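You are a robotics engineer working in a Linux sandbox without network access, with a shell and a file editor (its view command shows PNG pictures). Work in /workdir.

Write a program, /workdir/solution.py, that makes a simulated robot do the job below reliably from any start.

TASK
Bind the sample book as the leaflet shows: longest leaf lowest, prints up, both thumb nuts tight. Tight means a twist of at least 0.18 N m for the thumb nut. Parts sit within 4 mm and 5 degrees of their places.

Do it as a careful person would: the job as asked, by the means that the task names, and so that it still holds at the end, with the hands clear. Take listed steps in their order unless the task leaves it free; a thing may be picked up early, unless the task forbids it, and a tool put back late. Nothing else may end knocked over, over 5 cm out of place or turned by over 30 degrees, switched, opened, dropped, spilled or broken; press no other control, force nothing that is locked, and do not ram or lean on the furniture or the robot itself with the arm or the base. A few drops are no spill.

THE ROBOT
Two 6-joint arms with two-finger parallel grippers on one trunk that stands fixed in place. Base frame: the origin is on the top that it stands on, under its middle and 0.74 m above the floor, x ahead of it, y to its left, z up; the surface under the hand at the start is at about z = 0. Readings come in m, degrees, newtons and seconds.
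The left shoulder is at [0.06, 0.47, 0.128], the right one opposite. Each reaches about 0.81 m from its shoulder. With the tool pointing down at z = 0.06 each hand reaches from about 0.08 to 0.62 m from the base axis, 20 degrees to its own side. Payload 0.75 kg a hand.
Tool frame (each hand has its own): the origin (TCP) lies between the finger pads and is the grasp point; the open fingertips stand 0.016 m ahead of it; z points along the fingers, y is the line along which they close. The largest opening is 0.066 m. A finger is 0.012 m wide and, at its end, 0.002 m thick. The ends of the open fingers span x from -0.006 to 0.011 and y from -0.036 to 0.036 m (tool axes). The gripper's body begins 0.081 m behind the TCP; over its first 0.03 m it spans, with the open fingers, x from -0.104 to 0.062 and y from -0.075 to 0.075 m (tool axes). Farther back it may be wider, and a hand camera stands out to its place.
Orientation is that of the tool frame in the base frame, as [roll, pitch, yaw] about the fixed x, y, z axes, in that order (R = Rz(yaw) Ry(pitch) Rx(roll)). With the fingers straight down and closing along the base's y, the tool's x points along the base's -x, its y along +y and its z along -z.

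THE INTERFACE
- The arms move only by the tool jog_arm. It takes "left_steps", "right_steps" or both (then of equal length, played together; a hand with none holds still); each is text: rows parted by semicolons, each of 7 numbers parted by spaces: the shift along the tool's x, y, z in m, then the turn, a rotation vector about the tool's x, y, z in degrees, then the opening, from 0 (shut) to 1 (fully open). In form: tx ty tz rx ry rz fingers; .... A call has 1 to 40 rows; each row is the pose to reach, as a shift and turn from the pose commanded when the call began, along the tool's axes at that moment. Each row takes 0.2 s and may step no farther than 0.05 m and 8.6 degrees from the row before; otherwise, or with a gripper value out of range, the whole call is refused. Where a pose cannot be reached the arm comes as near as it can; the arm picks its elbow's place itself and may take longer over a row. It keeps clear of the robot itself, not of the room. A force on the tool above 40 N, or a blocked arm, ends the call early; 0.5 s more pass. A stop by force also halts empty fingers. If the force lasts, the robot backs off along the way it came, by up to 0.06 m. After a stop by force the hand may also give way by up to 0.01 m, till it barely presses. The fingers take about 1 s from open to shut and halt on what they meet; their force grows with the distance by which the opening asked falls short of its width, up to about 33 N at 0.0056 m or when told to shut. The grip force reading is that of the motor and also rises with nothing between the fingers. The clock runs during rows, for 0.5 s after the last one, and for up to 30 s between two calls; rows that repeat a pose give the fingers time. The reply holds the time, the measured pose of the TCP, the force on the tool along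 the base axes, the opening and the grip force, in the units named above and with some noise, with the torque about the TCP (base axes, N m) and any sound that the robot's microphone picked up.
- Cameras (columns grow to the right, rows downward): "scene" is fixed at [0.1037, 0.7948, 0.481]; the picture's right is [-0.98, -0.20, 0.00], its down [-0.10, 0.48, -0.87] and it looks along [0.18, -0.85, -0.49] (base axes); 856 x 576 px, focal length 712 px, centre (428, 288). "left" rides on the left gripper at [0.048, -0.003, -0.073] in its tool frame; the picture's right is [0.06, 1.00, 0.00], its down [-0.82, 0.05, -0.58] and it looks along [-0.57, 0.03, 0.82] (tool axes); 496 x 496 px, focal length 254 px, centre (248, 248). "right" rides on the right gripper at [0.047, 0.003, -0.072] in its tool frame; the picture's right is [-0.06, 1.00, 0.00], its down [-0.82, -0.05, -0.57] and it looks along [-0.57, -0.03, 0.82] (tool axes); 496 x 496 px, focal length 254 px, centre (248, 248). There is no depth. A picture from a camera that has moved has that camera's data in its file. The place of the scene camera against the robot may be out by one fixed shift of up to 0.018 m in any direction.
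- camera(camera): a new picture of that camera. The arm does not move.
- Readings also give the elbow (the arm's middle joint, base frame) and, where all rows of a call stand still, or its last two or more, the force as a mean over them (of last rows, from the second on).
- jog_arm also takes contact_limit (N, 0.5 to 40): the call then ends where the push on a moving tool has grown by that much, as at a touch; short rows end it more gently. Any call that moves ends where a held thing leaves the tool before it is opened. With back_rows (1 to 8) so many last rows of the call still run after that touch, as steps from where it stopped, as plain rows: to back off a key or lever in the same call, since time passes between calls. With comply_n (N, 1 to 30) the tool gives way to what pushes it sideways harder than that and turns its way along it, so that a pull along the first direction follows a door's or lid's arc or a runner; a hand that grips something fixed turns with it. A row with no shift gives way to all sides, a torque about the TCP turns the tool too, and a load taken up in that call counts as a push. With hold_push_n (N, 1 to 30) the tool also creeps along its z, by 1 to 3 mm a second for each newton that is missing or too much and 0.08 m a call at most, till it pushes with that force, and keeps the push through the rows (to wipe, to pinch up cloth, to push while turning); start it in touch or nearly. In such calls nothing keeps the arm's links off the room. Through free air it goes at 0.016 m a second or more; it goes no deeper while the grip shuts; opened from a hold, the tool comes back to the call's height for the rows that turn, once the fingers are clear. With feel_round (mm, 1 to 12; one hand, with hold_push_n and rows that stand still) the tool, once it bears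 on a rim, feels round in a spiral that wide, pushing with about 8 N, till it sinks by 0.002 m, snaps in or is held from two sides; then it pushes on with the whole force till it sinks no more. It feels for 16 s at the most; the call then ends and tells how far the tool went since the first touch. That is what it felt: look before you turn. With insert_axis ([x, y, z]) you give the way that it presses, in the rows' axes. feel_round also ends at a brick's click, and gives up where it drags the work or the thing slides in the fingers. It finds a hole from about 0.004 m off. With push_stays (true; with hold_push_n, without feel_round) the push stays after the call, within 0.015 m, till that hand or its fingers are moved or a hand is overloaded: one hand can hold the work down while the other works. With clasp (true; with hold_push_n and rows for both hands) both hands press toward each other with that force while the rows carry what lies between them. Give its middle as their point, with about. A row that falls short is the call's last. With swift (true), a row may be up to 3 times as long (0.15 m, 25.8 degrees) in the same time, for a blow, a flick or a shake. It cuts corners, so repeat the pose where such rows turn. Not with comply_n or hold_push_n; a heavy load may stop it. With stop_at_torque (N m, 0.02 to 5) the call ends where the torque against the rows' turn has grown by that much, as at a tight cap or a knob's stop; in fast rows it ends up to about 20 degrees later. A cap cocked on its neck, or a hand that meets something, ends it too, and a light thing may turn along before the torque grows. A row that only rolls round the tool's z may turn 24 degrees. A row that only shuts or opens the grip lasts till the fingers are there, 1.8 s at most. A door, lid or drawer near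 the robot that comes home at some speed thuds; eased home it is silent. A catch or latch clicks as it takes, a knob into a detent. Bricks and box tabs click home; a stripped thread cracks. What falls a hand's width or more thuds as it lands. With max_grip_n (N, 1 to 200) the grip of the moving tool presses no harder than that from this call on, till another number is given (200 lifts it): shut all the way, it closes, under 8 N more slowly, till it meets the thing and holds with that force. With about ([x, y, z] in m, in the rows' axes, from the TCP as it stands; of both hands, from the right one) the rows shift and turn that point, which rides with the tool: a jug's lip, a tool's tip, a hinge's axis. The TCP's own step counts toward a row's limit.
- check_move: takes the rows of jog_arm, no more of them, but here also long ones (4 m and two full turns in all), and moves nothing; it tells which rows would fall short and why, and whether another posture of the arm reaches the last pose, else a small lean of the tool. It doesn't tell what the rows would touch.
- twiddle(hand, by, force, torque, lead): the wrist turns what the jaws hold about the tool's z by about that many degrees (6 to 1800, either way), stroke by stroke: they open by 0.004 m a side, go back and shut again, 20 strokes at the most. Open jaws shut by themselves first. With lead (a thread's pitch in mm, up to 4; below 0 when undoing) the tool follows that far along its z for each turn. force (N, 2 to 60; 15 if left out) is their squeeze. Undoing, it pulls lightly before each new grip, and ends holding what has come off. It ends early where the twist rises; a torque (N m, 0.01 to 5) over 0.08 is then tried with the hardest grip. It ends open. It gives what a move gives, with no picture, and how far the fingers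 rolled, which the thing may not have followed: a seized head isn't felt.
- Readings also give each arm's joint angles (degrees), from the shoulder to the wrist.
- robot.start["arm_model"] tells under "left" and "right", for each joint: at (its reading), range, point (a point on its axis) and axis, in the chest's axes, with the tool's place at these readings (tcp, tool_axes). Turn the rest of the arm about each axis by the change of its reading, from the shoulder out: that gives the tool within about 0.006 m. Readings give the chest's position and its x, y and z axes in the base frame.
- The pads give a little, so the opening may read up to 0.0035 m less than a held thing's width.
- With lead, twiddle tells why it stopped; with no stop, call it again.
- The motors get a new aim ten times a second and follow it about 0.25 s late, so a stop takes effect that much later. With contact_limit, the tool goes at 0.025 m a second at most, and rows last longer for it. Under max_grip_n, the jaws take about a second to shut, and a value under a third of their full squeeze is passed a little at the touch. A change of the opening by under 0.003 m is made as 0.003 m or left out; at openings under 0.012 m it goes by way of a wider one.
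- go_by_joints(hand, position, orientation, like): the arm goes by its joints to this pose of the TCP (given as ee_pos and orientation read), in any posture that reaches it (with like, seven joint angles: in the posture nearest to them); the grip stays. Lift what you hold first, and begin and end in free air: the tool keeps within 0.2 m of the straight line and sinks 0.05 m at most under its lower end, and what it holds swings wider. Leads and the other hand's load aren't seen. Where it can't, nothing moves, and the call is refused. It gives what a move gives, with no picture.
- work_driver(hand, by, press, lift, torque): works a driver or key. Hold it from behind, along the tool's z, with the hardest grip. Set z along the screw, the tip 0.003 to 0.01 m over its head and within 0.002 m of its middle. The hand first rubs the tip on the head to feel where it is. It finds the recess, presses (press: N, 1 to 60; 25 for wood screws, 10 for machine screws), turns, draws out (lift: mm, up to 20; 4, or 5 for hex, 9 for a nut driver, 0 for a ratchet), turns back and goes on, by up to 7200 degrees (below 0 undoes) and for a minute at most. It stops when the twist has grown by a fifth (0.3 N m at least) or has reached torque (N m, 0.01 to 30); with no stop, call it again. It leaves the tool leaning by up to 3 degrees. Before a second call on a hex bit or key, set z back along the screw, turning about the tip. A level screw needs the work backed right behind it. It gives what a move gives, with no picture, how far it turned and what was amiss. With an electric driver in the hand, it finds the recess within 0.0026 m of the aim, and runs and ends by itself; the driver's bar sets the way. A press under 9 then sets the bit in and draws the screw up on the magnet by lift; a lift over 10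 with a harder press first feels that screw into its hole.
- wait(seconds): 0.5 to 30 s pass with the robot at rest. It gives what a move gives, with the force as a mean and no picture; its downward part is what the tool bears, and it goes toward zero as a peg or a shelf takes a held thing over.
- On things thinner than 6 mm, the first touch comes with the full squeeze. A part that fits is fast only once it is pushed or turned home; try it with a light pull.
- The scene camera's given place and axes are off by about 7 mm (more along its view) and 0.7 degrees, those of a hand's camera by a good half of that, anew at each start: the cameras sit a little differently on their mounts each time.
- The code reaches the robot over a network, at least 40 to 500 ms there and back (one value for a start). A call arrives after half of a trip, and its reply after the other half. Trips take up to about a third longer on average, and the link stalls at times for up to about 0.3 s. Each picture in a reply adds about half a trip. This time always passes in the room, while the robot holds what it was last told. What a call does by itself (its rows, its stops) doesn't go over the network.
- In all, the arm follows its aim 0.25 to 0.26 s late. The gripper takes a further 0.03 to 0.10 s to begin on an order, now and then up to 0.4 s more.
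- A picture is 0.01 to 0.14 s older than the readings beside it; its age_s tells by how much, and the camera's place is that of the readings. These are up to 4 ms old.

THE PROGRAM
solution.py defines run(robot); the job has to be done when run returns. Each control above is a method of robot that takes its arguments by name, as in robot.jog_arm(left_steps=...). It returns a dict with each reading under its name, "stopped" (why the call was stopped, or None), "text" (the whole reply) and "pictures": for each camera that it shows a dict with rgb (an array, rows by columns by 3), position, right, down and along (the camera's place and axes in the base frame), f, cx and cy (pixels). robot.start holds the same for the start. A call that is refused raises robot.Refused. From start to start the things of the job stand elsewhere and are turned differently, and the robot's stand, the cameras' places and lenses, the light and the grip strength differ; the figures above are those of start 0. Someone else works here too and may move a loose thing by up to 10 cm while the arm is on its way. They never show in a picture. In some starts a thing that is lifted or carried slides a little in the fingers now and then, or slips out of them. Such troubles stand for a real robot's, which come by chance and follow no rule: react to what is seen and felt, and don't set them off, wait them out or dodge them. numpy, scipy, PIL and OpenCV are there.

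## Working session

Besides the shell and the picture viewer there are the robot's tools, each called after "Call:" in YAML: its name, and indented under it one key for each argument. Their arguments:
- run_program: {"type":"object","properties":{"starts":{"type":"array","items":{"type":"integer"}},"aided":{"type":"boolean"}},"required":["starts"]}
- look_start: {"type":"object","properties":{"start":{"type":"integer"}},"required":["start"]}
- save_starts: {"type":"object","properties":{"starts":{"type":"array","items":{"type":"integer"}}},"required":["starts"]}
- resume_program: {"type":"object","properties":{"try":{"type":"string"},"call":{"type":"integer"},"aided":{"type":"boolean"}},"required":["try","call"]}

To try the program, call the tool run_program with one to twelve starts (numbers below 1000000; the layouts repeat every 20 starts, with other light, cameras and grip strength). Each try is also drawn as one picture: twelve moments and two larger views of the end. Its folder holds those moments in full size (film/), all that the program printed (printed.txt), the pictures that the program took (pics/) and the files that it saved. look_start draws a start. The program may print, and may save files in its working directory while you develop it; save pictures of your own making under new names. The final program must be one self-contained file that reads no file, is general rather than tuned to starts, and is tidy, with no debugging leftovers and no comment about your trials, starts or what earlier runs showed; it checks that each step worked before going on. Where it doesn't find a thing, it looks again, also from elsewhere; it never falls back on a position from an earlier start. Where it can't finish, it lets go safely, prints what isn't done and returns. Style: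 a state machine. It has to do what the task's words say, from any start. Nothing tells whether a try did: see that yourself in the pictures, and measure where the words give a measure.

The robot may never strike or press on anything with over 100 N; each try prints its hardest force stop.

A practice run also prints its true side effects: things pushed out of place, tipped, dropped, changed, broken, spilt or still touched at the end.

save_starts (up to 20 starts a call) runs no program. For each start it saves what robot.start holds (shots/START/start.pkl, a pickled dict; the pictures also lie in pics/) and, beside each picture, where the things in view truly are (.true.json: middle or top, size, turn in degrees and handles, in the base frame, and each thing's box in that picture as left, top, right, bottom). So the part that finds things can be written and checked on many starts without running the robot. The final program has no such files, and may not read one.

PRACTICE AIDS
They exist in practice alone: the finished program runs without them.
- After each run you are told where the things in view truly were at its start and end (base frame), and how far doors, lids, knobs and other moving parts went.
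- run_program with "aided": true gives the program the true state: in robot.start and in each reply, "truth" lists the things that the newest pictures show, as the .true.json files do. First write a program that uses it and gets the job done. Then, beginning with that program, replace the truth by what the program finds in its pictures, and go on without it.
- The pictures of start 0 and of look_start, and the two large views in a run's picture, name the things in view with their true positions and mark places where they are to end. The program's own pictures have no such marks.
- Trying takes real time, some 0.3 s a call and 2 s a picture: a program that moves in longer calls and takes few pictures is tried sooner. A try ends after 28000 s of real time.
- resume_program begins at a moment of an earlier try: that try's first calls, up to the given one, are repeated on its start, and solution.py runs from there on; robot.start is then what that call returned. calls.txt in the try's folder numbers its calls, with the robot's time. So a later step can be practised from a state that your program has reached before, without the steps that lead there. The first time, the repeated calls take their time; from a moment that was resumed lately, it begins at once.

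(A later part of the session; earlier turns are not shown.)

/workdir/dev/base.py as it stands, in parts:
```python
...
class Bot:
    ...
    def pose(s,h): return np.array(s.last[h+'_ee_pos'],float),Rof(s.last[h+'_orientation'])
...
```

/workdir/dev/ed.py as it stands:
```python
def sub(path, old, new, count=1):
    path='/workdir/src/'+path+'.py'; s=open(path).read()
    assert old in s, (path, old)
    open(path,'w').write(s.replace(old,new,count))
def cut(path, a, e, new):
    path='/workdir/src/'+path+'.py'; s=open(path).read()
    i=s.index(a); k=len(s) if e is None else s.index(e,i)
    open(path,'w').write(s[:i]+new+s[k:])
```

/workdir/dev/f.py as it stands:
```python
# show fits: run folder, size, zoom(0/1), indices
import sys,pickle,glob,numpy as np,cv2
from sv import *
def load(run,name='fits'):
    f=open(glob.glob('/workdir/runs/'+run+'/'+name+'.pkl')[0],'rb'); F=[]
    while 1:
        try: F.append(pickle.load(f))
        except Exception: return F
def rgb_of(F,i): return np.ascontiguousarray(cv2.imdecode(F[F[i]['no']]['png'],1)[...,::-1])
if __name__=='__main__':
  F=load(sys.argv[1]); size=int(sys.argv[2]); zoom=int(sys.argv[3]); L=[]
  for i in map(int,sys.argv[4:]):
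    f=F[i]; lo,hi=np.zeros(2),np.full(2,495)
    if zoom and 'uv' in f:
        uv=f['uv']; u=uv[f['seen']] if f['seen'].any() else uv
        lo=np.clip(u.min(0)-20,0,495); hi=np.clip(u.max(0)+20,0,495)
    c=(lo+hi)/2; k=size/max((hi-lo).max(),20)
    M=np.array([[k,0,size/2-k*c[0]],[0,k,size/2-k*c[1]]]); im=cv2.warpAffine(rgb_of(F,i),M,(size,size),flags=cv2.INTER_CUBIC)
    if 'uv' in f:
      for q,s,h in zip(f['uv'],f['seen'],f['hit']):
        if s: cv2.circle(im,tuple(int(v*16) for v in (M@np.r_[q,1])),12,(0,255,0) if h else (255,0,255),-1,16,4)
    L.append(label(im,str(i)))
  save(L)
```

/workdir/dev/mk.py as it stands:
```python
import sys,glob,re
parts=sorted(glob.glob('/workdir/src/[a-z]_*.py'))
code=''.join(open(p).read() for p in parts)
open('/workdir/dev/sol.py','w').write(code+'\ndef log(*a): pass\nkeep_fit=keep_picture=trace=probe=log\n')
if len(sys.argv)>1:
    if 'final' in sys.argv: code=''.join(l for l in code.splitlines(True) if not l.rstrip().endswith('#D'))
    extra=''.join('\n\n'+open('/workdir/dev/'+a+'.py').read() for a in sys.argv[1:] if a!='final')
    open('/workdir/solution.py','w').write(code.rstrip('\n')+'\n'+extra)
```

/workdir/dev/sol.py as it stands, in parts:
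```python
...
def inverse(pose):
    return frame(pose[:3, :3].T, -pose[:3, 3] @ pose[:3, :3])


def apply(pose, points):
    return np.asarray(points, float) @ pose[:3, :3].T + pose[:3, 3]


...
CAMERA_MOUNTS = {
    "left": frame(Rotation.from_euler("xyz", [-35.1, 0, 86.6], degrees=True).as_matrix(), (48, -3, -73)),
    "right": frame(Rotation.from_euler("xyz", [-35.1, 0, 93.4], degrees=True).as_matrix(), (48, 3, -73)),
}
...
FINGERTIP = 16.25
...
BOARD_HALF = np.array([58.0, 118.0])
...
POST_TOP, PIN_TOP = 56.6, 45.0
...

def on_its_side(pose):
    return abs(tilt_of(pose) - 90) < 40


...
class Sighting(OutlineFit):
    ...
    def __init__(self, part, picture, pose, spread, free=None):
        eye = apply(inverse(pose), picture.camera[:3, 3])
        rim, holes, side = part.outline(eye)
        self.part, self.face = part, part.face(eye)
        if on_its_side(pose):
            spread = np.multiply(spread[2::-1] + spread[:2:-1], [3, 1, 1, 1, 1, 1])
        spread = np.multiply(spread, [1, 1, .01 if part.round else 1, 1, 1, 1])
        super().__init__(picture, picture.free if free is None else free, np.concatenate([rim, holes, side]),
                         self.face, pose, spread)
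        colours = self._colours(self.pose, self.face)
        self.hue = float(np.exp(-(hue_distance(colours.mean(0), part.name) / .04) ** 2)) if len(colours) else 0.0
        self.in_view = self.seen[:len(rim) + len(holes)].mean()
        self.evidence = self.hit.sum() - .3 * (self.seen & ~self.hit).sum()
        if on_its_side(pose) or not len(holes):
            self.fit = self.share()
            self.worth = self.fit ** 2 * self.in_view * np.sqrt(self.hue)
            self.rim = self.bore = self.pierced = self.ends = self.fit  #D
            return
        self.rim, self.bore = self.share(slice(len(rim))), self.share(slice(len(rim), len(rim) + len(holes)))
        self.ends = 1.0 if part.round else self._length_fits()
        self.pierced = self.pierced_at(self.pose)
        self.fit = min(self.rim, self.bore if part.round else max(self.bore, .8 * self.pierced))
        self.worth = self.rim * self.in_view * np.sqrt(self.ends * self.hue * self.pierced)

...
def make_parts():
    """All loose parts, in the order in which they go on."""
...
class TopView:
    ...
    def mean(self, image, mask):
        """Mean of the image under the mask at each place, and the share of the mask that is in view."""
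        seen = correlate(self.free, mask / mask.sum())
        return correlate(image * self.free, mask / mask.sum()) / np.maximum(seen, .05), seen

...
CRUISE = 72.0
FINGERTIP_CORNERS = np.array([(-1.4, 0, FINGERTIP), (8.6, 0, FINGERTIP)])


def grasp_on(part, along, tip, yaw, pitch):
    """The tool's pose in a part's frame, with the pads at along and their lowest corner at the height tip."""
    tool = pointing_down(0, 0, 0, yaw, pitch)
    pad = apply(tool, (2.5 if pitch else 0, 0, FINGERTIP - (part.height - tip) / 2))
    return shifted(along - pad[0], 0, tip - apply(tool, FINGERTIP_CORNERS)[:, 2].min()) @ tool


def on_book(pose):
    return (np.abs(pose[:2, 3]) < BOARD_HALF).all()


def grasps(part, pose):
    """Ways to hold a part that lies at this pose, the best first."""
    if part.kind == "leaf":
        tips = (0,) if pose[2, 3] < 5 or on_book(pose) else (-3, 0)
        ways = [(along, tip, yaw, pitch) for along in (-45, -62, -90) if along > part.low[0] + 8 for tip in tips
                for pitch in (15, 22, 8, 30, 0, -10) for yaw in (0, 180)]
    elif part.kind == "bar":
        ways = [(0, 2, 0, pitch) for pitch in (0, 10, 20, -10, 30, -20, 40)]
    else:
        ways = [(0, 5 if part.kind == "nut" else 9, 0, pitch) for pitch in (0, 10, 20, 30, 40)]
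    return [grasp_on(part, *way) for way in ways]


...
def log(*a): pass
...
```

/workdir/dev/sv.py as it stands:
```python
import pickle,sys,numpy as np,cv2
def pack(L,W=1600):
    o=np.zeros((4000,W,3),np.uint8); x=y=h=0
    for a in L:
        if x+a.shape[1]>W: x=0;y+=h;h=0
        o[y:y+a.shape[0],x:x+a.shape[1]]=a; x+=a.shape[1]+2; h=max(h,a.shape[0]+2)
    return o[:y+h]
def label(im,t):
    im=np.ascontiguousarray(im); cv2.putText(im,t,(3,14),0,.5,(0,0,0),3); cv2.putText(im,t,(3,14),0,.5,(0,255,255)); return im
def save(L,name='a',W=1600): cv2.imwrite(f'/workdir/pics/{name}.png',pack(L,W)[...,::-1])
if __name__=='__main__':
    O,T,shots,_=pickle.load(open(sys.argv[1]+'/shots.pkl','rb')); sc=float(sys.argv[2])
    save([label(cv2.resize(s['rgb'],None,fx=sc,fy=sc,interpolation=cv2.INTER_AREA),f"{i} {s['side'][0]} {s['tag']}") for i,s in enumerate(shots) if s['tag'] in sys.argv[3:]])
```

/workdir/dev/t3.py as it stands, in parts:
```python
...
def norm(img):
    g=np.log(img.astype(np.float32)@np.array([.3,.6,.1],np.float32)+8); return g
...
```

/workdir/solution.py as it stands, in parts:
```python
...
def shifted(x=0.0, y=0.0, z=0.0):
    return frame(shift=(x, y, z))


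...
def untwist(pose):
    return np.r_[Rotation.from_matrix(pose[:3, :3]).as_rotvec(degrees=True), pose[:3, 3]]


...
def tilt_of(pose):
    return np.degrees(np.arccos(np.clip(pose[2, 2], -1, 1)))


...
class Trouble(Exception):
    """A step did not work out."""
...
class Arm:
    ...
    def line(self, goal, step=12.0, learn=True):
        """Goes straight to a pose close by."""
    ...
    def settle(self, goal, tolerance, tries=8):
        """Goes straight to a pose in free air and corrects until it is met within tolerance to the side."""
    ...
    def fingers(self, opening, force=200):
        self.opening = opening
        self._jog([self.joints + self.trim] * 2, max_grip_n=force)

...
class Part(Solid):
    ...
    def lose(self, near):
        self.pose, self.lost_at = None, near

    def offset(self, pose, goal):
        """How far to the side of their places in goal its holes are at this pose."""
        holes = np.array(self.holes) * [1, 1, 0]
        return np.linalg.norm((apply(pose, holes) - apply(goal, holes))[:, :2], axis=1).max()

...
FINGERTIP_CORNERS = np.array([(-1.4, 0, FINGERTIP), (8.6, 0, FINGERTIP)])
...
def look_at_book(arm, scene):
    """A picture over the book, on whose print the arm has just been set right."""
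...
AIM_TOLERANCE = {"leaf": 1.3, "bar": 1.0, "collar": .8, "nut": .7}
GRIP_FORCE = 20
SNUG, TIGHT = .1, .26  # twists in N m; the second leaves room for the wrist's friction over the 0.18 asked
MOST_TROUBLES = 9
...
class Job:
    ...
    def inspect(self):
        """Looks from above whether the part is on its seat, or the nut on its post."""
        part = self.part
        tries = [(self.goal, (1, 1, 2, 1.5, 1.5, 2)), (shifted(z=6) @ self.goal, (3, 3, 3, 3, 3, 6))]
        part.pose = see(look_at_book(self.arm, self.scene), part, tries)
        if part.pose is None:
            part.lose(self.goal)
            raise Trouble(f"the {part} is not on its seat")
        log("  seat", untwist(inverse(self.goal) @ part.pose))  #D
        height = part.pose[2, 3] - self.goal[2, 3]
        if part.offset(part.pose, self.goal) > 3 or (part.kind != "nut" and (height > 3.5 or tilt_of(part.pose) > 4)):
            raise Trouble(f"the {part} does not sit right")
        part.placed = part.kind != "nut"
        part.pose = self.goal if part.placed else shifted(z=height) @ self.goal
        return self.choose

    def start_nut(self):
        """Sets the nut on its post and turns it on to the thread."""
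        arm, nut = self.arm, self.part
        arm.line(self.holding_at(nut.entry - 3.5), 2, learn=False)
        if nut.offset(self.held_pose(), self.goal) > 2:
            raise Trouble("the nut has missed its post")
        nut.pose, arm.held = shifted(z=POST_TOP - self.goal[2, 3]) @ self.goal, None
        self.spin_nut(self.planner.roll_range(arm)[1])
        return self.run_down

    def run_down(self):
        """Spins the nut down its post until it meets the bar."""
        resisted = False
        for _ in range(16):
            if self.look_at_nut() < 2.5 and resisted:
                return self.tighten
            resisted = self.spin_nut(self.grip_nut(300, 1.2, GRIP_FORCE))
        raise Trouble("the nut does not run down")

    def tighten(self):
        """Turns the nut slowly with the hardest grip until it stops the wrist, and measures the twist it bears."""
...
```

```bash
cd /workdir/dev; export OMP_NUM_THREADS=1; python3 f.py 026_start60 330 1 140 184; cp ../pics/a.png ../pics/a1.png; python3 f.py 026_start69 330 1 47 46; cp ../pics/a.png ../pics/a2.png; python3 f.py 026_start65 330 0 35 34; python3 -c "
import cv2,numpy as np
a=[cv2.imread('/workdir/pics/%s.png'%n) for n in ('a1','a2','a')]
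print([x.shape for x in a])
cv2.imwrite('/workdir/pics/b.png',np.vstack([x[:330,:660] for x in a]))"; sed -n 108,150p ../runs/026_start65/log.txt | cut -c1-150
```

```text
[(332, 1600, 3), (332, 1600, 3), (332, 1600, 3)]
   fit 29 green leaf r0.81 b0.93 p1.00 v1.00 e0.98 h0.85 [-0.41  0.22  0.68 -1.66 -0.9   1.36]
   miss [ 0.1  -0.24  0.13 -0.51  0.13 19.62]
   fit 30 green leaf r0.82 b0.97 p1.00 v1.00 e0.98 h0.85 [ 0.1  -0.07  0.14  0.17 -0.36 -0.63]
   miss [-0.16  0.01  0.22  0.52  0.64 -0.35]
== grip call 107 t 232
   grip width 53.2 [-0.2  -0.1  -0.16  0.15  1.37 -0.86]
   fit 31 green leaf r0.89 b0.93 p1.00 v0.87 e0.50 h0.86 [ 0.16  0.24  0.32 -0.88  0.23  1.14]
== aim call 110 t 234
   STOPPED call 111 stopped in row 10 (left hand): the held thing left the tool; the commanded pose is now the measured one
TROUBLE aim the left arm was stopped (stopped in row 10 (left hand): the held thing left the tool; the commanded pose is now the measured one) [30.0, 
== recover call 111 t 238
== choose call 113 t 240
== search call 113 t 240
   picture 32 [  3.26 251.   249.62]
   picture 33 [-46.41 207.3  253.4 ]
   picture 34 [-43.05 302.3  251.55]
   found green leaf 0.76 [-43.09 290.26  16.81] yaw 122 tilt 2
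== choose call 119 t 255
PLAN green leaf left yaw 0 tilt 14 [-43.09 290.26  16.81] 122 [  0. -92.  20.] -90
== reach call 119 t 255
   fit 35 green leaf r0.86 b0.00 p0.00 v0.65 e0.50 h0.86 [-0.17 -0.38  0.06  1.43  0.75 -0.57]
   fit 36 green leaf r0.85 b0.00 p0.00 v0.65 e0.50 h0.86 [-0.98 -0.52  0.08  1.3   0.81 -0.37]
TROUBLE reach the green leaf is not where it was [65.5, 62.0]
== recover call 122 t 263
== choose call 124 t 265
== search call 124 t 265
   picture 37 [  5.16 288.52 249.65]
   picture 38 [-44.26 242.38 252.46]
   picture 39 [-41.95 338.94 253.4 ]
   found green leaf 0.48 [-44.7  291.72  18.83] yaw 122 tilt 1
== choose call 130 t 280
PLAN green leaf left yaw 0 tilt 0 [-44.7  291.72  18.83] 122 [  0. -92.  20.] -90
== reach call 130 t 280
   fit 40 green leaf r0.85 b0.93 p1.00 v1.00 e1.00 h0.81 [-0.05  1.39  0.12 -1.05 -0.06 -2.54]
   miss [-0.01  0.13 -0.02 -1.2  -1.3  20.91]
   fit 41 green leaf r0.89 b0.93 p1.00 v0.97 e0.50 h0.85 [-0.09  0.03  0.02 -0.27 -0.25 -0.18]
   miss [-0.02  0.27 -0.46 -0.84  0.4   3.38]
== grip call 139 t 293
   grip width 53.7 [ 0.77  0.64 -1.1  -1.71  4.84  2.81]
   fit 42 green leaf r0.81 b0.93 p1.00 v0.82 e0.50 h0.86 [-0.24 -0.72  3.69  0.03  2.57 -2.56]
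== aim call 142 t 296
   print 1657 m 0.6 shift [-0.58 -0.25  0.45] [-0.08 -0.01  0.05]
   fit 43 green leaf r0.87 b0.90 p1.00 v0.82 e0.50 h0.90 [-0.65 -0.48 -0.05 -0.09  0.01  0.19]
```

View /workdir/pics/b.png

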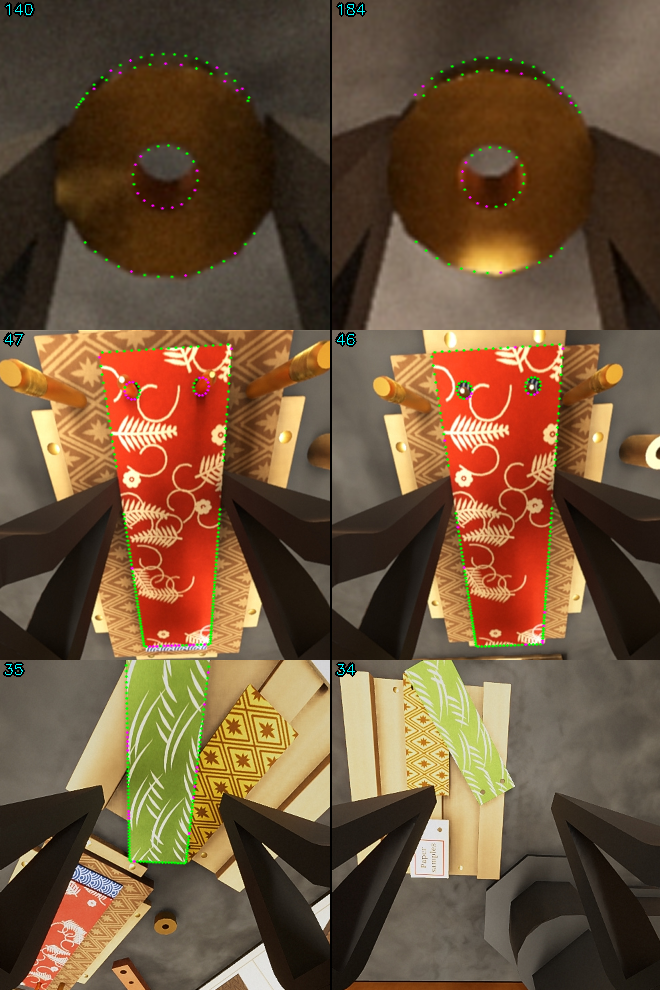

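```bash
cd /workdir/dev; export OMP_NUM_THREADS=1 OPENBLAS_NUM_THREADS=1; cat w1.py; echo ------; cat w2.py; echo -----; cat st.py
```

```text
# offline planning test
from ut import *
import json
class R: pass
def truth_parts(job,T,O):
    free=list(job.scene.parts)
    for t in T:
        for p in free:
            if p.name in t['name'].split():
                p.pose=true_pose(t,O); free.remove(p); break
        if 'leaflet' in t['name']:
            c=np.array(t['centre'])*1e3-O
            job.scene.leaflet=[Solid(flat(c[0],c[1],0,t['yaw']+90)@shifted(-t['size'][1]*500)@twist([0,32,0,0,0,0]),(0,-215,0),(150,215,320))]
def setup(st):
    r=R(); r.start=pickle.load(open(f'../shots/{st}/start.pkl','rb')); T={}
    for f in glob.glob(f'../shots/{st}/pics/*.true.json'):
        for t in json.load(open(f))['things']: T[(t['name'],tuple(t['centre']))]=t
    T=list(T.values()); B=[t for t in T if t['name']=='sample book back']
    O=np.array(B[0]['centre'])*1e3 if B else np.array([205,-70,0.]); O[2]=0
    job=Job(r); truth_parts(job,T,O)
    for a in job.arms: a.calibration.state[0,3:]=-O
    job.scene.trunk=[Solid(job.arms[0].calibration.base,(-r,-r,0),(r,r,t),True) for r,t in((48,70),(33,900))]; job.scene.bare[:,150-26:150+27]=True
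    return job,O
if __name__=='__main__':
  for st in map(int,sys.argv[1:]):
    job,O=setup(st); t0=time.time(); msg=''
    for p in job.scene.parts:
        if p.pose is None: msg+=' ?'; p.pose=p.seat; continue
        msg+=' '+p.name[:2]+':'
        for k in range(3):
            try: arm,g,here,there=job.planner.plan(p)
            except Trouble as e: msg+='FAIL'+str(p.pose[:2,3]+O[:2]); p.pose=p.seat; break
            tight=any(arm.solve(shifted(z=z)@q@g,margin=1) is None for q,z in((here,0),(here,45),(there,6),(there,72-there[2,3])))
            msg+='%s%s%d%s'%(arm.side[0],"'" if abs(yaw_of(g))>90 else '',round(180-tilt_of(g)),'!'*tight); p.pose=there
            if there[2,3]>5: break
    print(st,O[:2],msg,'%.0fs'%(time.time()-t0),flush=True)
------
from w1 import *
rng=np.random.default_rng(int(sys.argv[1]))
kind=sys.argv[2]; N=int(sys.argv[3]); ok=0
for k in range(N):
    st=int(rng.integers(20)); job,O=setup(st); sc=job.scene
    for p in sc.parts[:8]: p.pose=p.seat
    part=sc.parts[8] if kind=='collar' else sc.parts[11]
    if kind!='collar':
        for p in sc.parts[8:11]: p.pose=p.seat
    if part.pose is None: continue
    src=part.pose[:2,3]
    for _ in range(50):
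        xy=src+(np.array([0,-92])-src)*rng.uniform(0,.5)+rng.normal(0,15,2); yaw=rng.uniform(0,360)
        pose=flat(*xy,part.radius,yaw)@twist([0,90,0,0,0,0])@shifted(z=-(part.height+part.hub)/2) if kind!='inv' else flat(*xy,part.height,yaw)@twist([180,0,0,0,0,0])
        if sc.clearance(apply(pose,part.hull()),part,floor=False)>2: break
    part.pose=pose; t0=time.time()
    try:
        arm,g,here,there=job.planner.plan(part); ok+=1
        tool=here@g; t2=there@g
        pit=lambda T:np.degrees(np.arcsin(T[2,0]))
        msg='%s pitch %.0f>%.0f tilt %.0f there %s'%(arm.side,pit(tool),pit(t2),tilt_of(there),there[:3,3].round())
    except Trouble as e: msg='FAIL'
    print(st,O[:2],xy.round(),'yaw %.0f'%yaw,'room %.0f'%sc.clearance(apply(pose,part.hull()),part,floor=False),msg,'%.0fs'%(time.time()-t0),flush=True)
print(kind,ok,N)
-----
import re,sys,glob,numpy as np
for r in sorted(sum((glob.glob('/workdir/runs/'+a) for a in sys.argv[1:]),[])):
    print(r); st=None; line=''
    for l in open(r+'/log.txt'):
        if l.startswith('PLAN'): print(line); w=l.split(); line=' '+w[1][:6].ljust(6)+' '+('L' if 'left' in w else 'R')
        elif l.startswith('=='):
            st=l.split()[1]
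            if st in('slide_on','start_nut'): line+=' |'
        elif l.startswith('  at'):
            v=[float(x) for x in re.findall(r'-?\d+\.?\d*',l.split(']')[0])]; z=float(l.split('z ')[1].split()[0])
            if z<65: line+=' %.1f,%.1f@%.0f'%(v[3],v[4],z)
        elif l.startswith('TROUBLE'): line+=' T!'
    print(line)
```

```bash
cd /workdir/dev; export OMP_NUM_THREADS=1 OPENBLAS_NUM_THREADS=1; python3 mk.py; python3 - <<'E'
from sol import *
p=make_parts()[0]
for along in (-45,-55,-62,-90):
  for yaw in (0,180):
    out=[]
    for pitch in (-10,0,8,15,22,30):
        g=grasp_on(p,along,-3,yaw,pitch); s=apply(inverse(g@CAMERA_MOUNTS['left']),[(0,15,3),(0,-15,3)])
        out.append(int((254*s[:,1]/s[:,2]+248).mean()))
    print(along,yaw,out)
E
(python3 w1.py 0 1 2 3 4 5 6 7 8 9 > /tmp/w1a.txt &  python3 w1.py 10 11 12 13 14 15 16 17 18 19 > /tmp/w1b.txt; wait); cat /tmp/w1a.txt /tmp/w1b.txt
```

```text
-45 0 [77, 83, 72, 75, 81, 89]
-45 180 [289, 306, 311, 318, 324, 331]
-55 0 [24, 36, 28, 36, 47, 60]
-55 180 [300, 320, 328, 337, 346, 355]
-62 0 [-21, -1, -5, 7, 21, 39]
-62 180 [307, 329, 338, 349, 360, 372]
-90 0 [-347, -224, -183, -133, -89, -47]
-90 180 [331, 359, 377, 395, 414, 438]
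0 [255. -20.]  bl:l15 re:r15 gr:l15 pu:r15 ye:l15 gr:r15 pi:r15 cr:l15 co:r0 co:r0 ba:l10r0 nu:r10r0 ? 1s
1 [255. -20.]  bl:l15 re:r15 gr:l15 pu:r15 ye:l15 gr:r15 pi:r15 cr:l15 co:r0 co:r0 ba:r0 nu:l10r0 nu:r0 2s
2 [255. -70.]  bl:l15 re:r15 gr:l15 pu:r15 ye:l15 gr:r15 pi:r15 cr:l15 co:r0 co:r0 ba:r0 nu:l20r0 nu:r20r0 2s
3 [305. -70.]  bl:l22 re:r15 gr:l22 pu:r15 ye:l22 gr:r15 pi:r15 cr:l22 co:r0 co:r0 ba:r0 nu:l30r0 nu:r0 2s
4 [255. -20.]  bl:l15 re:r15 gr:l15 pu:r15 ye:l15 gr:r15 pi:r15 cr:l15 co:r0 ? ba:r20 nu:l10r0 nu:r0 2s
5 [205. -70.]  bl:l15 re:r15 gr:l15 pu:r15 ye:l15 gr:r15 pi:r15 cr:l15 co:r0 co:r20 ba:r0 nu:r10r0 nu:r0 2s
6 [305. -70.]  bl:l22 re:r15 gr:l22 pu:r15 ye:l22 gr:r15 pi:r15 cr:l22 co:r30 co:r30 ba:r0 nu:r30r0 nu:r0 4s
7 [305.  30.]  bl:l15 re:r15 gr:l15 pu:r15 ye:l15 gr:r15 pi:r15 cr:l15 co:r20 co:r0 ba:l20 nu:l20r0 nu:l20r0 11s
8 [305.  30.]  bl:l15 re:r15 gr:l15 pu:r15 ye:l15 gr:r15 pi:r15 cr:l15 co:r0 co:r10 ba:r0 nu:r0 nu:l20r0 7s
9 [205. -20.]  bl:l15 re:r15 gr:l15 pu:r15 ye:l15 gr:r15 pi:r15 cr:l15 co:r0 co:r0 ba:r20 nu:l10r0 nu:r0 1s
10 [205.  30.]  bl:l15 re:r15 gr:l15 pu:r15 ye:l15 gr:r15 pi:r15 cr:l15 co:l0 co:l0 ba:r0 nu:l0 nu:r0 1s
11 [255. -70.]  bl:l15 re:r15 gr:l15 pu:r15 ye:l15 gr:r15 pi:r15 cr:l15 co:r10 co:r0 ba:l20r0 nu:l20r0 nu:r0 3s
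12 [305.  80.]  bl:l15 re:r'15 gr:l15 pu:r'15 ye:l15 gr:r'15 pi:r'15 cr:l15 co:l10 co:l0 ba:r20! nu:l0 nu:l0 8s
13 [255.  30.]  bl:l15 re:r15 gr:l15 pu:r15 ye:l15 gr:r15 pi:r15 cr:l15 co:l20 co:r0 ba:r10 nu:l0r0 nu:r0 2s
14 [255.  80.]  bl:l15 re:r'15 gr:l15 pu:r'15 ye:l15 gr:r'15 pi:r'15 cr:l15 co:r0 co:l0 ba:l0 nu:l0 nu:l0 1s
15 [255. -20.]  bl:l15 re:r15 gr:l15 pu:r15 ye:l15 gr:r15 pi:r15 cr:l15 co:r0 co:r0 ba:r10 nu:r0 nu:l10r0 2s
16 [305.  30.]  bl:l15 re:r15 gr:l15 pu:r15 ye:l15 gr:r15 pi:r15 cr:l15 co:r30 co:r0 ba:l20 nu:r20r0 ? 8s
17 [305.  30.]  bl:l15 re:r15 gr:l15 pu:r15 ye:l15 gr:r15 pi:r15 cr:l15 co:r0 co:r20 ba:l20 nu:r0 nu:l20r0 7s
18 [205.  30.]  bl:l15 re:r15 gr:l15 pu:r15 ye:l15 gr:r15 pi:r15 cr:l15 co:r10 co:l0 ba:r0 nu:l0 nu:r30r0 1s
19 [255. -70.]  bl:l15 re:r15 gr:l15 pu:r15 ye:l15 gr:r15 pi:r15 cr:l15 co:r0 co:r0 ba:r0 nu:r0 nu:l20r0 2s
```

```bash
cd /workdir/dev; export OMP_NUM_THREADS=1 OPENBLAS_NUM_THREADS=1; python3 - <<'E'
from ed import *
sub('g_plan','''        ways = [(along, tip, yaw, pitch) for along in (-45, -62, -90) if along > part.low[0] + 8 for tip in tips
                for pitch in (15, 22, 8, 30, 0, -10) for yaw in (0, 180)]
''','''        ways = [(along, tip, yaw, pitch) for places in LEAF_GRIPS for tip in tips for pitch in (15, 22, 8, 30, 0, -10)
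                for along, yaw in places if along > part.low[0] + 8]
''')
sub('g_plan','''FINGERTIP_CORNERS = np.array([(-1.4, 0, FINGERTIP), (8.6, 0, FINGERTIP)])
''','''FINGERTIP_CORNERS = np.array([(-1.4, 0, FINGERTIP), (8.6, 0, FINGERTIP)])
# Places along a leaf, and turns of the hand, from which the hand's camera sees the leaf's holes.
LEAF_GRIPS = [((-45, 0), (-45, 180)), ((-55, 0), (-62, 180)), ((-33, 0), (-90, 180))]
''')
sub('e_scene','''        self.fit = min(self.rim, self.bore if part.round else max(self.bore, .8 * self.pierced))
''','''        pinned = on_book(self.pose) and self.pose[2, 3] + part.height < PIN_TOP  # the pins then hide the holes
        holed = self.bore + .12 * self.pierced if part.round else max(self.bore, .8 * self.pierced, .55 * pinned)
        self.fit = min(self.rim, holed)
''')
sub('g_plan','''def on_book(pose):
    return (np.abs(pose[:2, 3]) < BOARD_HALF).all()


''','')
sub('e_scene','''def on_its_side(pose):''','''def on_book(pose):
    return (np.abs(pose[:2, 3]) < BOARD_HALF).all()


def on_its_side(pose):''')
E
grep -h "  seat" ../runs/0[12]*/log.txt | tr -d '[]' | awk '{print $4, $7}' | python3 -c "
import sys,numpy as np
a=np.array([[float(x) for x in l.split()] for l in sys.stdin]); print(len(a),np.percentile(abs(a[:,0]),[50,90,99,100]),np.percentile(a[:,1],[0,1,10,50,90,99,100]))"
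```

```text
182 [0.135  0.687  1.7888 2.66  ] [0.09   0.2243 0.481  0.84   1.839  8.4526 9.14  ]
```

```bash
cd /workdir/dev; python3 - <<'E'
from ed import *
sub('e_scene','''        holed = self.bore + .12 * self.pierced if part.round else max(self.bore, .8 * self.pierced, .55 * pinned)
        self.fit = min(self.rim, holed)
''','''        holed = self.bore + .12 * self.pierced if part.round else max(self.bore, .8 * self.pierced)
        self.fit = np.clip(holed, pinned * (self.rim - .25), self.rim)
''')
import glob,re,numpy as np
LL={"blue": 212, "red": 194, "green": 176, "purple": 158,"yellow": 140, "grey": 122, "pink": 104, "cream": 86}
out=[]
for r in sorted(glob.glob('/workdir/runs/0[12]*/log.txt')):
    name=None
    for l in open(r):
        if l.startswith('PLAN'): name=l.split()[1]
        if l.startswith('  seat') and name in LL:
            v=[float(x) for x in re.findall(r'-?\d+\.?\d*(?:e[-+]\d+)?',l)]
            out.append((round(np.hypot(v[3],v[4]-np.radians(v[2])*(LL[name]/2-14)),1),name,r[14:25],v[2]))
print(len(out),sorted(out)[-8:])
E
```

```text
129 [(np.float64(1.5), 'green', '023_start58', 1.53), (np.float64(1.5), 'grey', '026_start65', 1.52), (np.float64(1.6), 'purple', '026_start62', -0.75), (np.float64(1.7), 'yellow', '018_start58', -2.21), (np.float64(1.8), 'green', '026_start65', -0.85), (np.float64(2.0), 'red', '018_start53', 1.69), (np.float64(2.7), 'red', '017_start50', -1.31), (np.float64(3.5), 'purple', '018_start46', -2.66)]
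```

```bash
cd /workdir/dev; export OMP_NUM_THREADS=1; python3 - <<'E'
from ed import *
cut('i_job','        log("  seat", untwist','    def start_nut','''        log("  seat", untwist(inverse(self.goal) @ part.pose))  #D
        height = part.pose[2, 3] - self.goal[2, 3]
        if part.offset(part.pose, self.goal) > 3 or (part.kind != "nut" and (height > 3.5 or tilt_of(part.pose) > 4)):
            raise Trouble(f"the {part} does not sit right")
        askew = np.linalg.norm(apply(part.pose, part.middle)[:2] - apply(self.goal, part.middle)[:2])
        if part.kind == "leaf" and askew > MOST_ASKEW:
            self.troubles += 1
            return self.square if self.troubles % 4 else self.choose
        part.placed = part.kind != "nut"
        part.pose = self.goal if part.placed else shifted(z=height) @ self.goal
        return self.choose

    def square(self):
        """Swings a leaf that lies askew on its pins into line, by a pinch at its edges."""
        arm, leaf = self.arm, self.part
        above, tool = arm.tool(), self.goal @ self.grasp
        tool = shifted(z=self.goal[2, 3] + .5 - apply(tool, FINGERTIP_CORNERS)[:, 2].min()) @ tool
        arm.fingers(leaf.gape)
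        arm.line(shifted(z=8) @ tool)
        look_at_book(arm, self.scene)
        arm.settle(tool, .5)
        arm.fingers(leaf.width - 3)
        log("  squared w %.1f" % arm.width, untwist(inverse(tool) @ arm.tool()))  #D
        arm.fingers(leaf.gape)
        arm.line(above)
        return self.inspect

''')
sub('i_job','GRIP_FORCE = 20\n','MOST_ASKEW = 2.8\nMOST_ASKEW = 1.3  #D\nGRIP_FORCE = 20\n')
sub('i_job','''        if part.pose is None:
            part.lose(self.goal)
            raise Trouble(f"the {part} is not on its seat")''','''        if part.pose is None or part.pose[2, 3] < self.goal[2, 3] - 1.4:
            part.lose(self.goal)
            raise Trouble(f"the {part} is not on its seat")''')
E
python3 mk.py shim; python3 w1.py 3 12 14; python3 -m pyflakes ../solution.py 2>/dev/null | head
```

```text
3 [305. -70.]  bl:l22 re:r15 gr:l22 pu:r15 ye:l22 gr:r15 pi:r15 cr:l22 co:r0 co:r0 ba:r0 nu:l30r0 nu:r0 2s
12 [305.  80.]  bl:l15 re:r'15 gr:l15 pu:r'15 ye:l15 gr:r'15 pi:r'15 cr:l15 co:l10 co:l0 ba:r20! nu:l0 nu:l0 7s
14 [255.  80.]  bl:l15 re:r'15 gr:l15 pu:r'15 ye:l15 gr:r'15 pi:r'15 cr:l15 co:r0 co:l0 ba:l0 nu:l0 nu:l0 1s
```

Call:
run_program:
  starts: [61,63,64,66,67,68,71,73]

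```text
start 61: the program ran to its end; ended at 1126 s after 530 calls; force stops 0; side effects: none; picture: runs/027_start61/film.png
truly, at the start (base frame, m): blue wave leaf middle [0.38, 0.255, 0.016], turned -90.0 degrees; red fern leaf middle [0.21, -0.285, 0.016], turned -90.0 degrees; green grass leaf middle [0.208, 0.255, 0.016], turned 91.0 degrees; purple vine leaf middle [0.38, -0.275, 0.016], turned -90.0 degrees; yellow lozenge leaf middle [0.295, 0.215, 0.016], turned -90.0 degrees; grey scroll leaf middle [0.302, -0.39, 0.016], turned -88.0 degrees; pink blossom leaf middle [0.296, -0.24, 0.016], turned 95.0 degrees; cream title leaf middle [0.298, 0.346, 0.016], turned -88.0 degrees; binding bar middle [0.427, -0.046, 0.005], turned 0.0 degrees; spacer collar middle [0.344, -0.085, 0.012], turned 132.0 degrees; spacer collar middle [0.058, -0.267, 0.012], turned 123.0 degrees; thumb nut middle [0.349, 0.089, 0.007], turned 49.0 degrees; sample book back middle [0.255, -0.02, 0.028], turned -90.0 degrees; sample book leaflet middle [0.607, 0.071, 0.133], turned -92.0 degrees
truly, at the end (base frame, m): blue wave leaf middle [0.256, -0.021, 0.015], turned -90.0 degrees; red fern leaf middle [0.254, -0.03, 0.018], turned -90.0 degrees; green grass leaf middle [0.256, -0.039, 0.021], turned -91.0 degrees; purple vine leaf middle [0.254, -0.047, 0.024], turned -90.0 degrees; yellow lozenge leaf middle [0.255, -0.056, 0.027], turned -90.0 degrees; grey scroll leaf middle [0.255, -0.065, 0.03], turned -90.0 degrees; pink blossom leaf middle [0.253, -0.075, 0.033], turned -90.0 degrees; cream title leaf middle [0.255, -0.084, 0.036], turned -90.0 degrees; binding bar middle [0.255, -0.112, 0.044], turned -90.0 degrees; spacer collar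 middle [0.298, -0.113, 0.026], turned 130.0 degrees; spacer collar middle [0.212, -0.112, 0.026], turned 48.0 degrees; thumb nut middle [0.211, -0.112, 0.056], turned -13.0 degrees; thumb nut middle [0.297, -0.113, 0.056], turned 116.0 degrees
The book is bound.

start 63: the program ran to its end; ended at 1414 s after 644 calls; force stops 0; side effects: none; picture: runs/027_start63/film.png
truly, at the start (base frame, m): blue wave leaf middle [0.43, 0.205, 0.016], turned -90.0 degrees; red fern leaf middle [0.26, -0.335, 0.016], turned -90.0 degrees; green grass leaf middle [0.259, 0.187, 0.016], turned 90.0 degrees; purple vine leaf middle [0.421, -0.353, 0.016], turned -87.0 degrees; yellow lozenge leaf middle [0.34, 0.177, 0.016], turned -89.0 degrees; grey scroll leaf middle [0.345, -0.445, 0.016], turned -90.0 degrees; pink blossom leaf middle [0.345, -0.298, 0.016], turned 90.0 degrees; cream title leaf middle [0.345, 0.311, 0.016], turned -90.0 degrees; binding bar middle [0.484, -0.108, 0.005], turned 28.0 degrees; spacer collar middle [0.401, -0.157, 0.012], turned 169.0 degrees; spacer collar middle [0.12, -0.262, 0.012], turned -12.0 degrees; thumb nut middle [0.497, 0.082, 0.007], turned -76.0 degrees; thumb nut middle [0.206, -0.15, 0.007], turned -174.0 degrees; sample book back middle [0.305, -0.07, 0.028], turned -90.0 degrees; sample book leaflet middle [0.652, -0.152, 0.133], turned -91.0 degrees
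truly, at the end (base frame, m): blue wave leaf middle [0.305, -0.071, 0.015], turned -90.0 degrees; red fern leaf middle [0.305, -0.08, 0.018], turned -90.0 degrees; green grass leaf middle [0.305, -0.089, 0.021], turned -90.0 degrees; purple vine leaf middle [0.305, -0.098, 0.024], turned -90.0 degrees; yellow lozenge leaf middle [0.305, -0.107, 0.027], turned -90.0 degrees; grey scroll leaf middle [0.305, -0.116, 0.03], turned -91.0 degrees; pink blossom leaf middle [0.305, -0.125, 0.033], turned -91.0 degrees; cream title leaf middle [0.304, -0.134, 0.036], turned -91.0 degrees; binding bar middle [0.305, -0.162, 0.044], turned -90.0 degrees; spacer collar middle [0.261, -0.162, 0.026], turned 167.0 degrees; spacer collar middle [0.347, -0.162, 0.026], turned 93.0 degrees; thumb nut middle [0.347, -0.162, 0.056], turned 41.0 degrees; thumb nut middle [0.261, -0.162, 0.056], turned -125.0 degrees; sample book back middle [0.305, -0.07, 0.028], turned -90.0 degrees
While in grip: the nut is not in the fingers as it should be
While in recover: the right arm was stopped (stopped in row 1 (right hand): the held thing left the tool; the commanded pose is now the measured one)
The book is bound.

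start 64: the program ran to its end; ended at 1102 s after 568 calls; force stops 0; side effects: none; picture: runs/027_start64/film.png
truly, at the start (base frame, m): blue wave leaf middle [0.38, 0.255, 0.016], turned -90.0 degrees; red fern leaf middle [0.21, -0.285, 0.016], turned -90.0 degrees; green grass leaf middle [0.217, 0.234, 0.016], turned 89.0 degrees; purple vine leaf middle [0.38, -0.275, 0.016], turned -90.0 degrees; yellow lozenge leaf middle [0.295, 0.215, 0.016], turned -90.0 degrees; grey scroll leaf middle [0.292, -0.395, 0.016], turned -90.0 degrees; pink blossom leaf middle [0.295, -0.248, 0.016], turned 90.0 degrees; cream title leaf middle [0.295, 0.361, 0.016], turned -90.0 degrees; binding bar middle [0.392, 0.053, 0.005], turned 17.0 degrees; spacer collar middle [0.112, -0.219, 0.012], turned 0.0 degrees; spacer collar middle [0.436, -0.096, 0.012], turned 152.0 degrees; thumb nut middle [0.125, 0.273, 0.007], turned -170.0 degrees; thumb nut middle [0.138, 0.086, 0.007], turned -174.0 degrees; sample book back middle [0.255, -0.02, 0.028], turned -90.0 degrees; sample book leaflet middle [0.619, -0.003, 0.133], turned -90.0 degrees
truly, at the end (base frame, m): blue wave leaf middle [0.255, -0.02, 0.015], turned -90.0 degrees; red fern leaf middle [0.254, -0.029, 0.018], turned -90.0 degrees; green grass leaf middle [0.255, -0.039, 0.021], turned -90.0 degrees; purple vine leaf middle [0.255, -0.048, 0.024], turned -90.0 degrees; yellow lozenge leaf middle [0.255, -0.057, 0.027], turned -90.0 degrees; grey scroll leaf middle [0.255, -0.066, 0.03], turned -90.0 degrees; pink blossom leaf middle [0.256, -0.075, 0.033], turned -92.0 degrees; cream title leaf middle [0.255, -0.084, 0.036], turned -90.0 degrees; binding bar middle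 [0.254, -0.113, 0.044], turned 90.0 degrees; thumb nut middle [0.211, -0.113, 0.056], turned 117.0 degrees; thumb nut middle [0.297, -0.113, 0.056], turned -109.0 degrees
The book is bound.

start 66: the program ran to its end; ended at 1044 s after 571 calls; force stops 0; side effects: none; picture: runs/027_start66/film.png
truly, at the start (base frame, m): blue wave leaf middle [0.425, 0.231, 0.016], turned -89.0 degrees; red fern leaf middle [0.26, -0.335, 0.016], turned -90.0 degrees; green grass leaf middle [0.26, 0.19, 0.016], turned 90.0 degrees; purple vine leaf middle [0.43, -0.325, 0.016], turned -90.0 degrees; yellow lozenge leaf middle [0.345, 0.165, 0.016], turned -90.0 degrees; grey scroll leaf middle [0.35, -0.449, 0.016], turned -89.0 degrees; pink blossom leaf middle [0.344, -0.309, 0.016], turned 96.0 degrees; cream title leaf middle [0.345, 0.311, 0.016], turned -90.0 degrees; binding bar middle [0.45, -0.054, 0.005], turned 137.0 degrees; spacer collar middle [0.501, 0.025, 0.012], turned -174.0 degrees; spacer collar middle [0.181, 0.176, 0.012], turned -28.0 degrees; thumb nut middle [0.456, 0.055, 0.007], turned 92.0 degrees; thumb nut middle [0.479, -0.182, 0.007], turned 61.0 degrees; sample book back middle [0.305, -0.07, 0.028], turned -90.0 degrees; sample book leaflet middle [0.657, -0.085, 0.133], turned -89.0 degrees
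truly, at the end (base frame, m): blue wave leaf middle [0.307, -0.07, 0.015], turned -91.0 degrees; red fern leaf middle [0.306, -0.079, 0.018], turned -91.0 degrees; green grass leaf middle [0.306, -0.088, 0.021], turned -91.0 degrees; purple vine leaf middle [0.307, -0.097, 0.024], turned -91.0 degrees; yellow lozenge leaf middle [0.306, -0.106, 0.027], turned -91.0 degrees; grey scroll leaf middle [0.306, -0.115, 0.03], turned -91.0 degrees; pink blossom leaf middle [0.306, -0.124, 0.033], turned -91.0 degrees; cream title leaf middle [0.305, -0.133, 0.036], turned -92.0 degrees; binding bar middle [0.305, -0.162, 0.044], turned 90.0 degrees; spacer collar middle [0.348, -0.162, 0.026], turned -68.0 degrees; spacer collar middle [0.262, -0.162, 0.026], turned -68.0 degrees; thumb nut middle [0.262, -0.162, 0.056], turned -169.0 degrees; thumb nut middle [0.348, -0.162, 0.056], turned 102.0 degrees; sample book back middle [0.305, -0.07, 0.028], turned -90.0 degrees
The book is bound.

start 67: the program ran to its end; ended at 1247 s after 601 calls; force stops 0; side effects: none; picture: runs/027_start67/film.png
truly, at the start (base frame, m): blue wave leaf middle [0.43, 0.305, 0.016], turned -90.0 degrees; red fern leaf middle [0.262, -0.239, 0.016], turned -87.0 degrees; green grass leaf middle [0.261, 0.316, 0.016], turned 85.0 degrees; purple vine leaf middle [0.429, -0.246, 0.016], turned -90.0 degrees; yellow lozenge leaf middle [0.346, 0.274, 0.016], turned -94.0 degrees; grey scroll leaf middle [0.34, -0.36, 0.016], turned -88.0 degrees; pink blossom leaf middle [0.343, -0.206, 0.016], turned 89.0 degrees; cream title leaf middle [0.346, 0.409, 0.016], turned -92.0 degrees; binding bar middle [0.498, 0.092, 0.005], turned -170.0 degrees; spacer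 collar middle [0.168, 0.149, 0.012], turned 89.0 degrees; spacer collar middle [0.438, -0.078, 0.012], turned 16.0 degrees; thumb nut middle [0.568, 0.282, 0.007], turned -112.0 degrees; thumb nut middle [0.417, 0.104, 0.007], turned -121.0 degrees; sample book back middle [0.305, 0.03, 0.028], turned -90.0 degrees; sample book leaflet middle [0.64, 0.014, 0.133], turned -88.0 degrees
truly, at the end (base frame, m): blue wave leaf middle [0.305, 0.03, 0.015], turned -90.0 degrees; red fern leaf middle [0.304, 0.02, 0.018], turned -90.0 degrees; green grass leaf middle [0.304, 0.012, 0.021], turned -90.0 degrees; purple vine leaf middle [0.304, 0.002, 0.024], turned -90.0 degrees; yellow lozenge leaf middle [0.305, -0.007, 0.027], turned -90.0 degrees; grey scroll leaf middle [0.305, -0.015, 0.03], turned -90.0 degrees; pink blossom leaf middle [0.304, -0.025, 0.033], turned -90.0 degrees; cream title leaf middle [0.305, -0.033, 0.036], turned -91.0 degrees; binding bar middle [0.304, -0.061, 0.044], turned -90.0 degrees; spacer collar middle [0.26, -0.062, 0.026], turned -23.0 degrees; spacer collar middle [0.347, -0.063, 0.026], turned 158.0 degrees; thumb nut middle [0.347, -0.063, 0.056], turned 82.0 degrees; thumb nut middle [0.261, -0.062, 0.056], turned 72.0 degrees
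While in reach: the nut is not where it was
The book is bound.

start 68: the program ran to its end; ended at 1185 s after 578 calls; force stops 0; side effects: none; picture: runs/027_start68/film.png
truly, at the start (base frame, m): blue wave leaf middle [0.432, 0.334, 0.016], turned -87.0 degrees; red fern leaf middle [0.263, -0.239, 0.016], turned -89.0 degrees; green grass leaf middle [0.26, 0.29, 0.016], turned 90.0 degrees; purple vine leaf middle [0.43, -0.238, 0.016], turned -92.0 degrees; yellow lozenge leaf middle [0.345, 0.265, 0.016], turned -90.0 degrees; grey scroll leaf middle [0.342, -0.341, 0.016], turned -94.0 degrees; pink blossom leaf middle [0.339, -0.201, 0.016], turned 90.0 degrees; cream title leaf middle [0.345, 0.411, 0.016], turned -93.0 degrees; binding bar middle [0.418, -0.033, 0.005], turned -170.0 degrees; spacer collar middle [0.08, 0.095, 0.012], turned -95.0 degrees; spacer collar middle [0.516, -0.112, 0.012], turned 131.0 degrees; thumb nut middle [0.199, 0.08, 0.007], turned -84.0 degrees; thumb nut middle [0.401, 0.058, 0.007], turned -169.0 degrees; sample book back middle [0.305, 0.03, 0.028], turned -90.0 degrees; sample book leaflet middle [0.659, -0.065, 0.133], turned -92.0 degrees
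truly, at the end (base frame, m): blue wave leaf middle [0.303, 0.029, 0.015], turned -90.0 degrees; red fern leaf middle [0.305, 0.021, 0.018], turned -90.0 degrees; green grass leaf middle [0.305, 0.011, 0.021], turned -90.0 degrees; purple vine leaf middle [0.304, 0.002, 0.024], turned -90.0 degrees; yellow lozenge leaf middle [0.303, -0.006, 0.027], turned -90.0 degrees; grey scroll leaf middle [0.305, -0.015, 0.03], turned -90.0 degrees; pink blossom leaf middle [0.305, -0.025, 0.033], turned -91.0 degrees; cream title leaf middle [0.304, -0.034, 0.036], turned -90.0 degrees; binding bar middle [0.305, -0.063, 0.044], turned 90.0 degrees; spacer collar middle [0.346, -0.063, 0.026], turned -53.0 degrees; spacer collar middle [0.262, -0.063, 0.026], turned 158.0 degrees; thumb nut middle [0.261, -0.063, 0.056], turned 72.0 degrees; thumb nut middle [0.347, -0.063, 0.056], turned -92.0 degrees
The book is bound.

start 71: the program ran to its end; ended at 1295 s after 619 calls; force stops 0; side effects: none; picture: runs/027_start71/film.png
truly, at the start (base frame, m): blue wave leaf middle [0.372, 0.215, 0.016], turned -88.0 degrees; red fern leaf middle [0.21, -0.335, 0.016], turned -90.0 degrees; green grass leaf middle [0.215, 0.193, 0.016], turned 95.0 degrees; purple vine leaf middle [0.386, -0.312, 0.016], turned -89.0 degrees; yellow lozenge leaf middle [0.295, 0.165, 0.016], turned -90.0 degrees; grey scroll leaf middle [0.295, -0.434, 0.016], turned -89.0 degrees; pink blossom leaf middle [0.293, -0.302, 0.016], turned 89.0 degrees; cream title leaf middle [0.295, 0.311, 0.016], turned -90.0 degrees; binding bar middle [0.443, 0.004, 0.005], turned 20.0 degrees; spacer collar middle [0.379, 0.042, 0.012], turned 63.0 degrees; spacer collar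 middle [0.464, -0.301, 0.012], turned -131.0 degrees; thumb nut middle [0.507, 0.153, 0.007], turned -152.0 degrees; thumb nut middle [0.369, -0.1, 0.007], turned -32.0 degrees; sample book back middle [0.255, -0.07, 0.028], turned -90.0 degrees; sample book leaflet middle [0.614, -0.138, 0.133], turned -88.0 degrees
truly, at the end (base frame, m): blue wave leaf middle [0.255, -0.071, 0.015], turned -90.0 degrees; red fern leaf middle [0.255, -0.08, 0.018], turned -90.0 degrees; green grass leaf middle [0.255, -0.088, 0.021], turned -90.0 degrees; purple vine leaf middle [0.255, -0.097, 0.024], turned -90.0 degrees; yellow lozenge leaf middle [0.255, -0.106, 0.027], turned -90.0 degrees; grey scroll leaf middle [0.255, -0.115, 0.03], turned -90.0 degrees; pink blossom leaf middle [0.255, -0.125, 0.033], turned -90.0 degrees; cream title leaf middle [0.255, -0.133, 0.036], turned -91.0 degrees; binding bar middle [0.253, -0.162, 0.044], turned -91.0 degrees; spacer collar middle [0.211, -0.162, 0.026], turned 21.0 degrees; spacer collar middle [0.296, -0.163, 0.026], turned 50.0 degrees; thumb nut middle [0.297, -0.163, 0.056], turned 175.0 degrees; thumb nut middle [0.211, -0.162, 0.056], turned 92.0 degrees; sample book back middle [0.255, -0.07, 0.028], turned -90.0 degrees
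While in slide_on: a pose is out of the left arm's reach
While in aim: a pose is out of the left arm's reach
The book is bound.

start 73: the program ran to its end; ended at 1001 s after 561 calls; force stops 0; side effects: none; picture: runs/027_start73/film.png
truly, at the start (base frame, m): blue wave leaf middle [0.375, 0.315, 0.016], turned -87.0 degrees; red fern leaf middle [0.21, -0.235, 0.016], turned -90.0 degrees; green grass leaf middle [0.216, 0.311, 0.016], turned 86.0 degrees; purple vine leaf middle [0.38, -0.251, 0.016], turned -88.0 degrees; yellow lozenge leaf middle [0.298, 0.278, 0.016], turned -91.0 degrees; grey scroll leaf middle [0.295, -0.345, 0.016], turned -90.0 degrees; pink blossom leaf middle [0.293, -0.186, 0.016], turned 90.0 degrees; cream title leaf middle [0.295, 0.411, 0.016], turned -90.0 degrees; binding bar middle [0.108, -0.072, 0.005], turned -1.0 degrees; spacer collar middle [0.435, 0.127, 0.012], turned -52.0 degrees; spacer collar middle [0.129, -0.167, 0.012], turned 54.0 degrees; thumb nut middle [0.378, 0.146, 0.007], turned -133.0 degrees; thumb nut middle [0.455, -0.271, 0.007], turned 123.0 degrees; sample book back middle [0.255, 0.03, 0.028], turned -90.0 degrees; sample book leaflet middle [0.594, -0.017, 0.133], turned -90.0 degrees
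truly, at the end (base frame, m): blue wave leaf middle [0.253, 0.03, 0.015], turned -89.0 degrees; red fern leaf middle [0.252, 0.021, 0.018], turned -89.0 degrees; green grass leaf middle [0.253, 0.012, 0.021], turned -89.0 degrees; purple vine leaf middle [0.254, 0.003, 0.024], turned -90.0 degrees; yellow lozenge leaf middle [0.255, -0.005, 0.027], turned -90.0 degrees; grey scroll leaf middle [0.253, -0.015, 0.03], turned -88.0 degrees; pink blossom leaf middle [0.253, -0.023, 0.033], turned -88.0 degrees; cream title leaf middle [0.253, -0.033, 0.036], turned -88.0 degrees; binding bar middle [0.254, -0.061, 0.044], turned -91.0 degrees; spacer collar middle [0.297, -0.063, 0.026], turned -158.0 degrees; spacer collar middle [0.211, -0.062, 0.026], turned -23.0 degrees; thumb nut middle [0.211, -0.061, 0.056], turned -86.0 degrees; thumb nut middle [0.297, -0.062, 0.056], turned -112.0 degrees
While in reach: the collar is not where it was
The book is bound.
```

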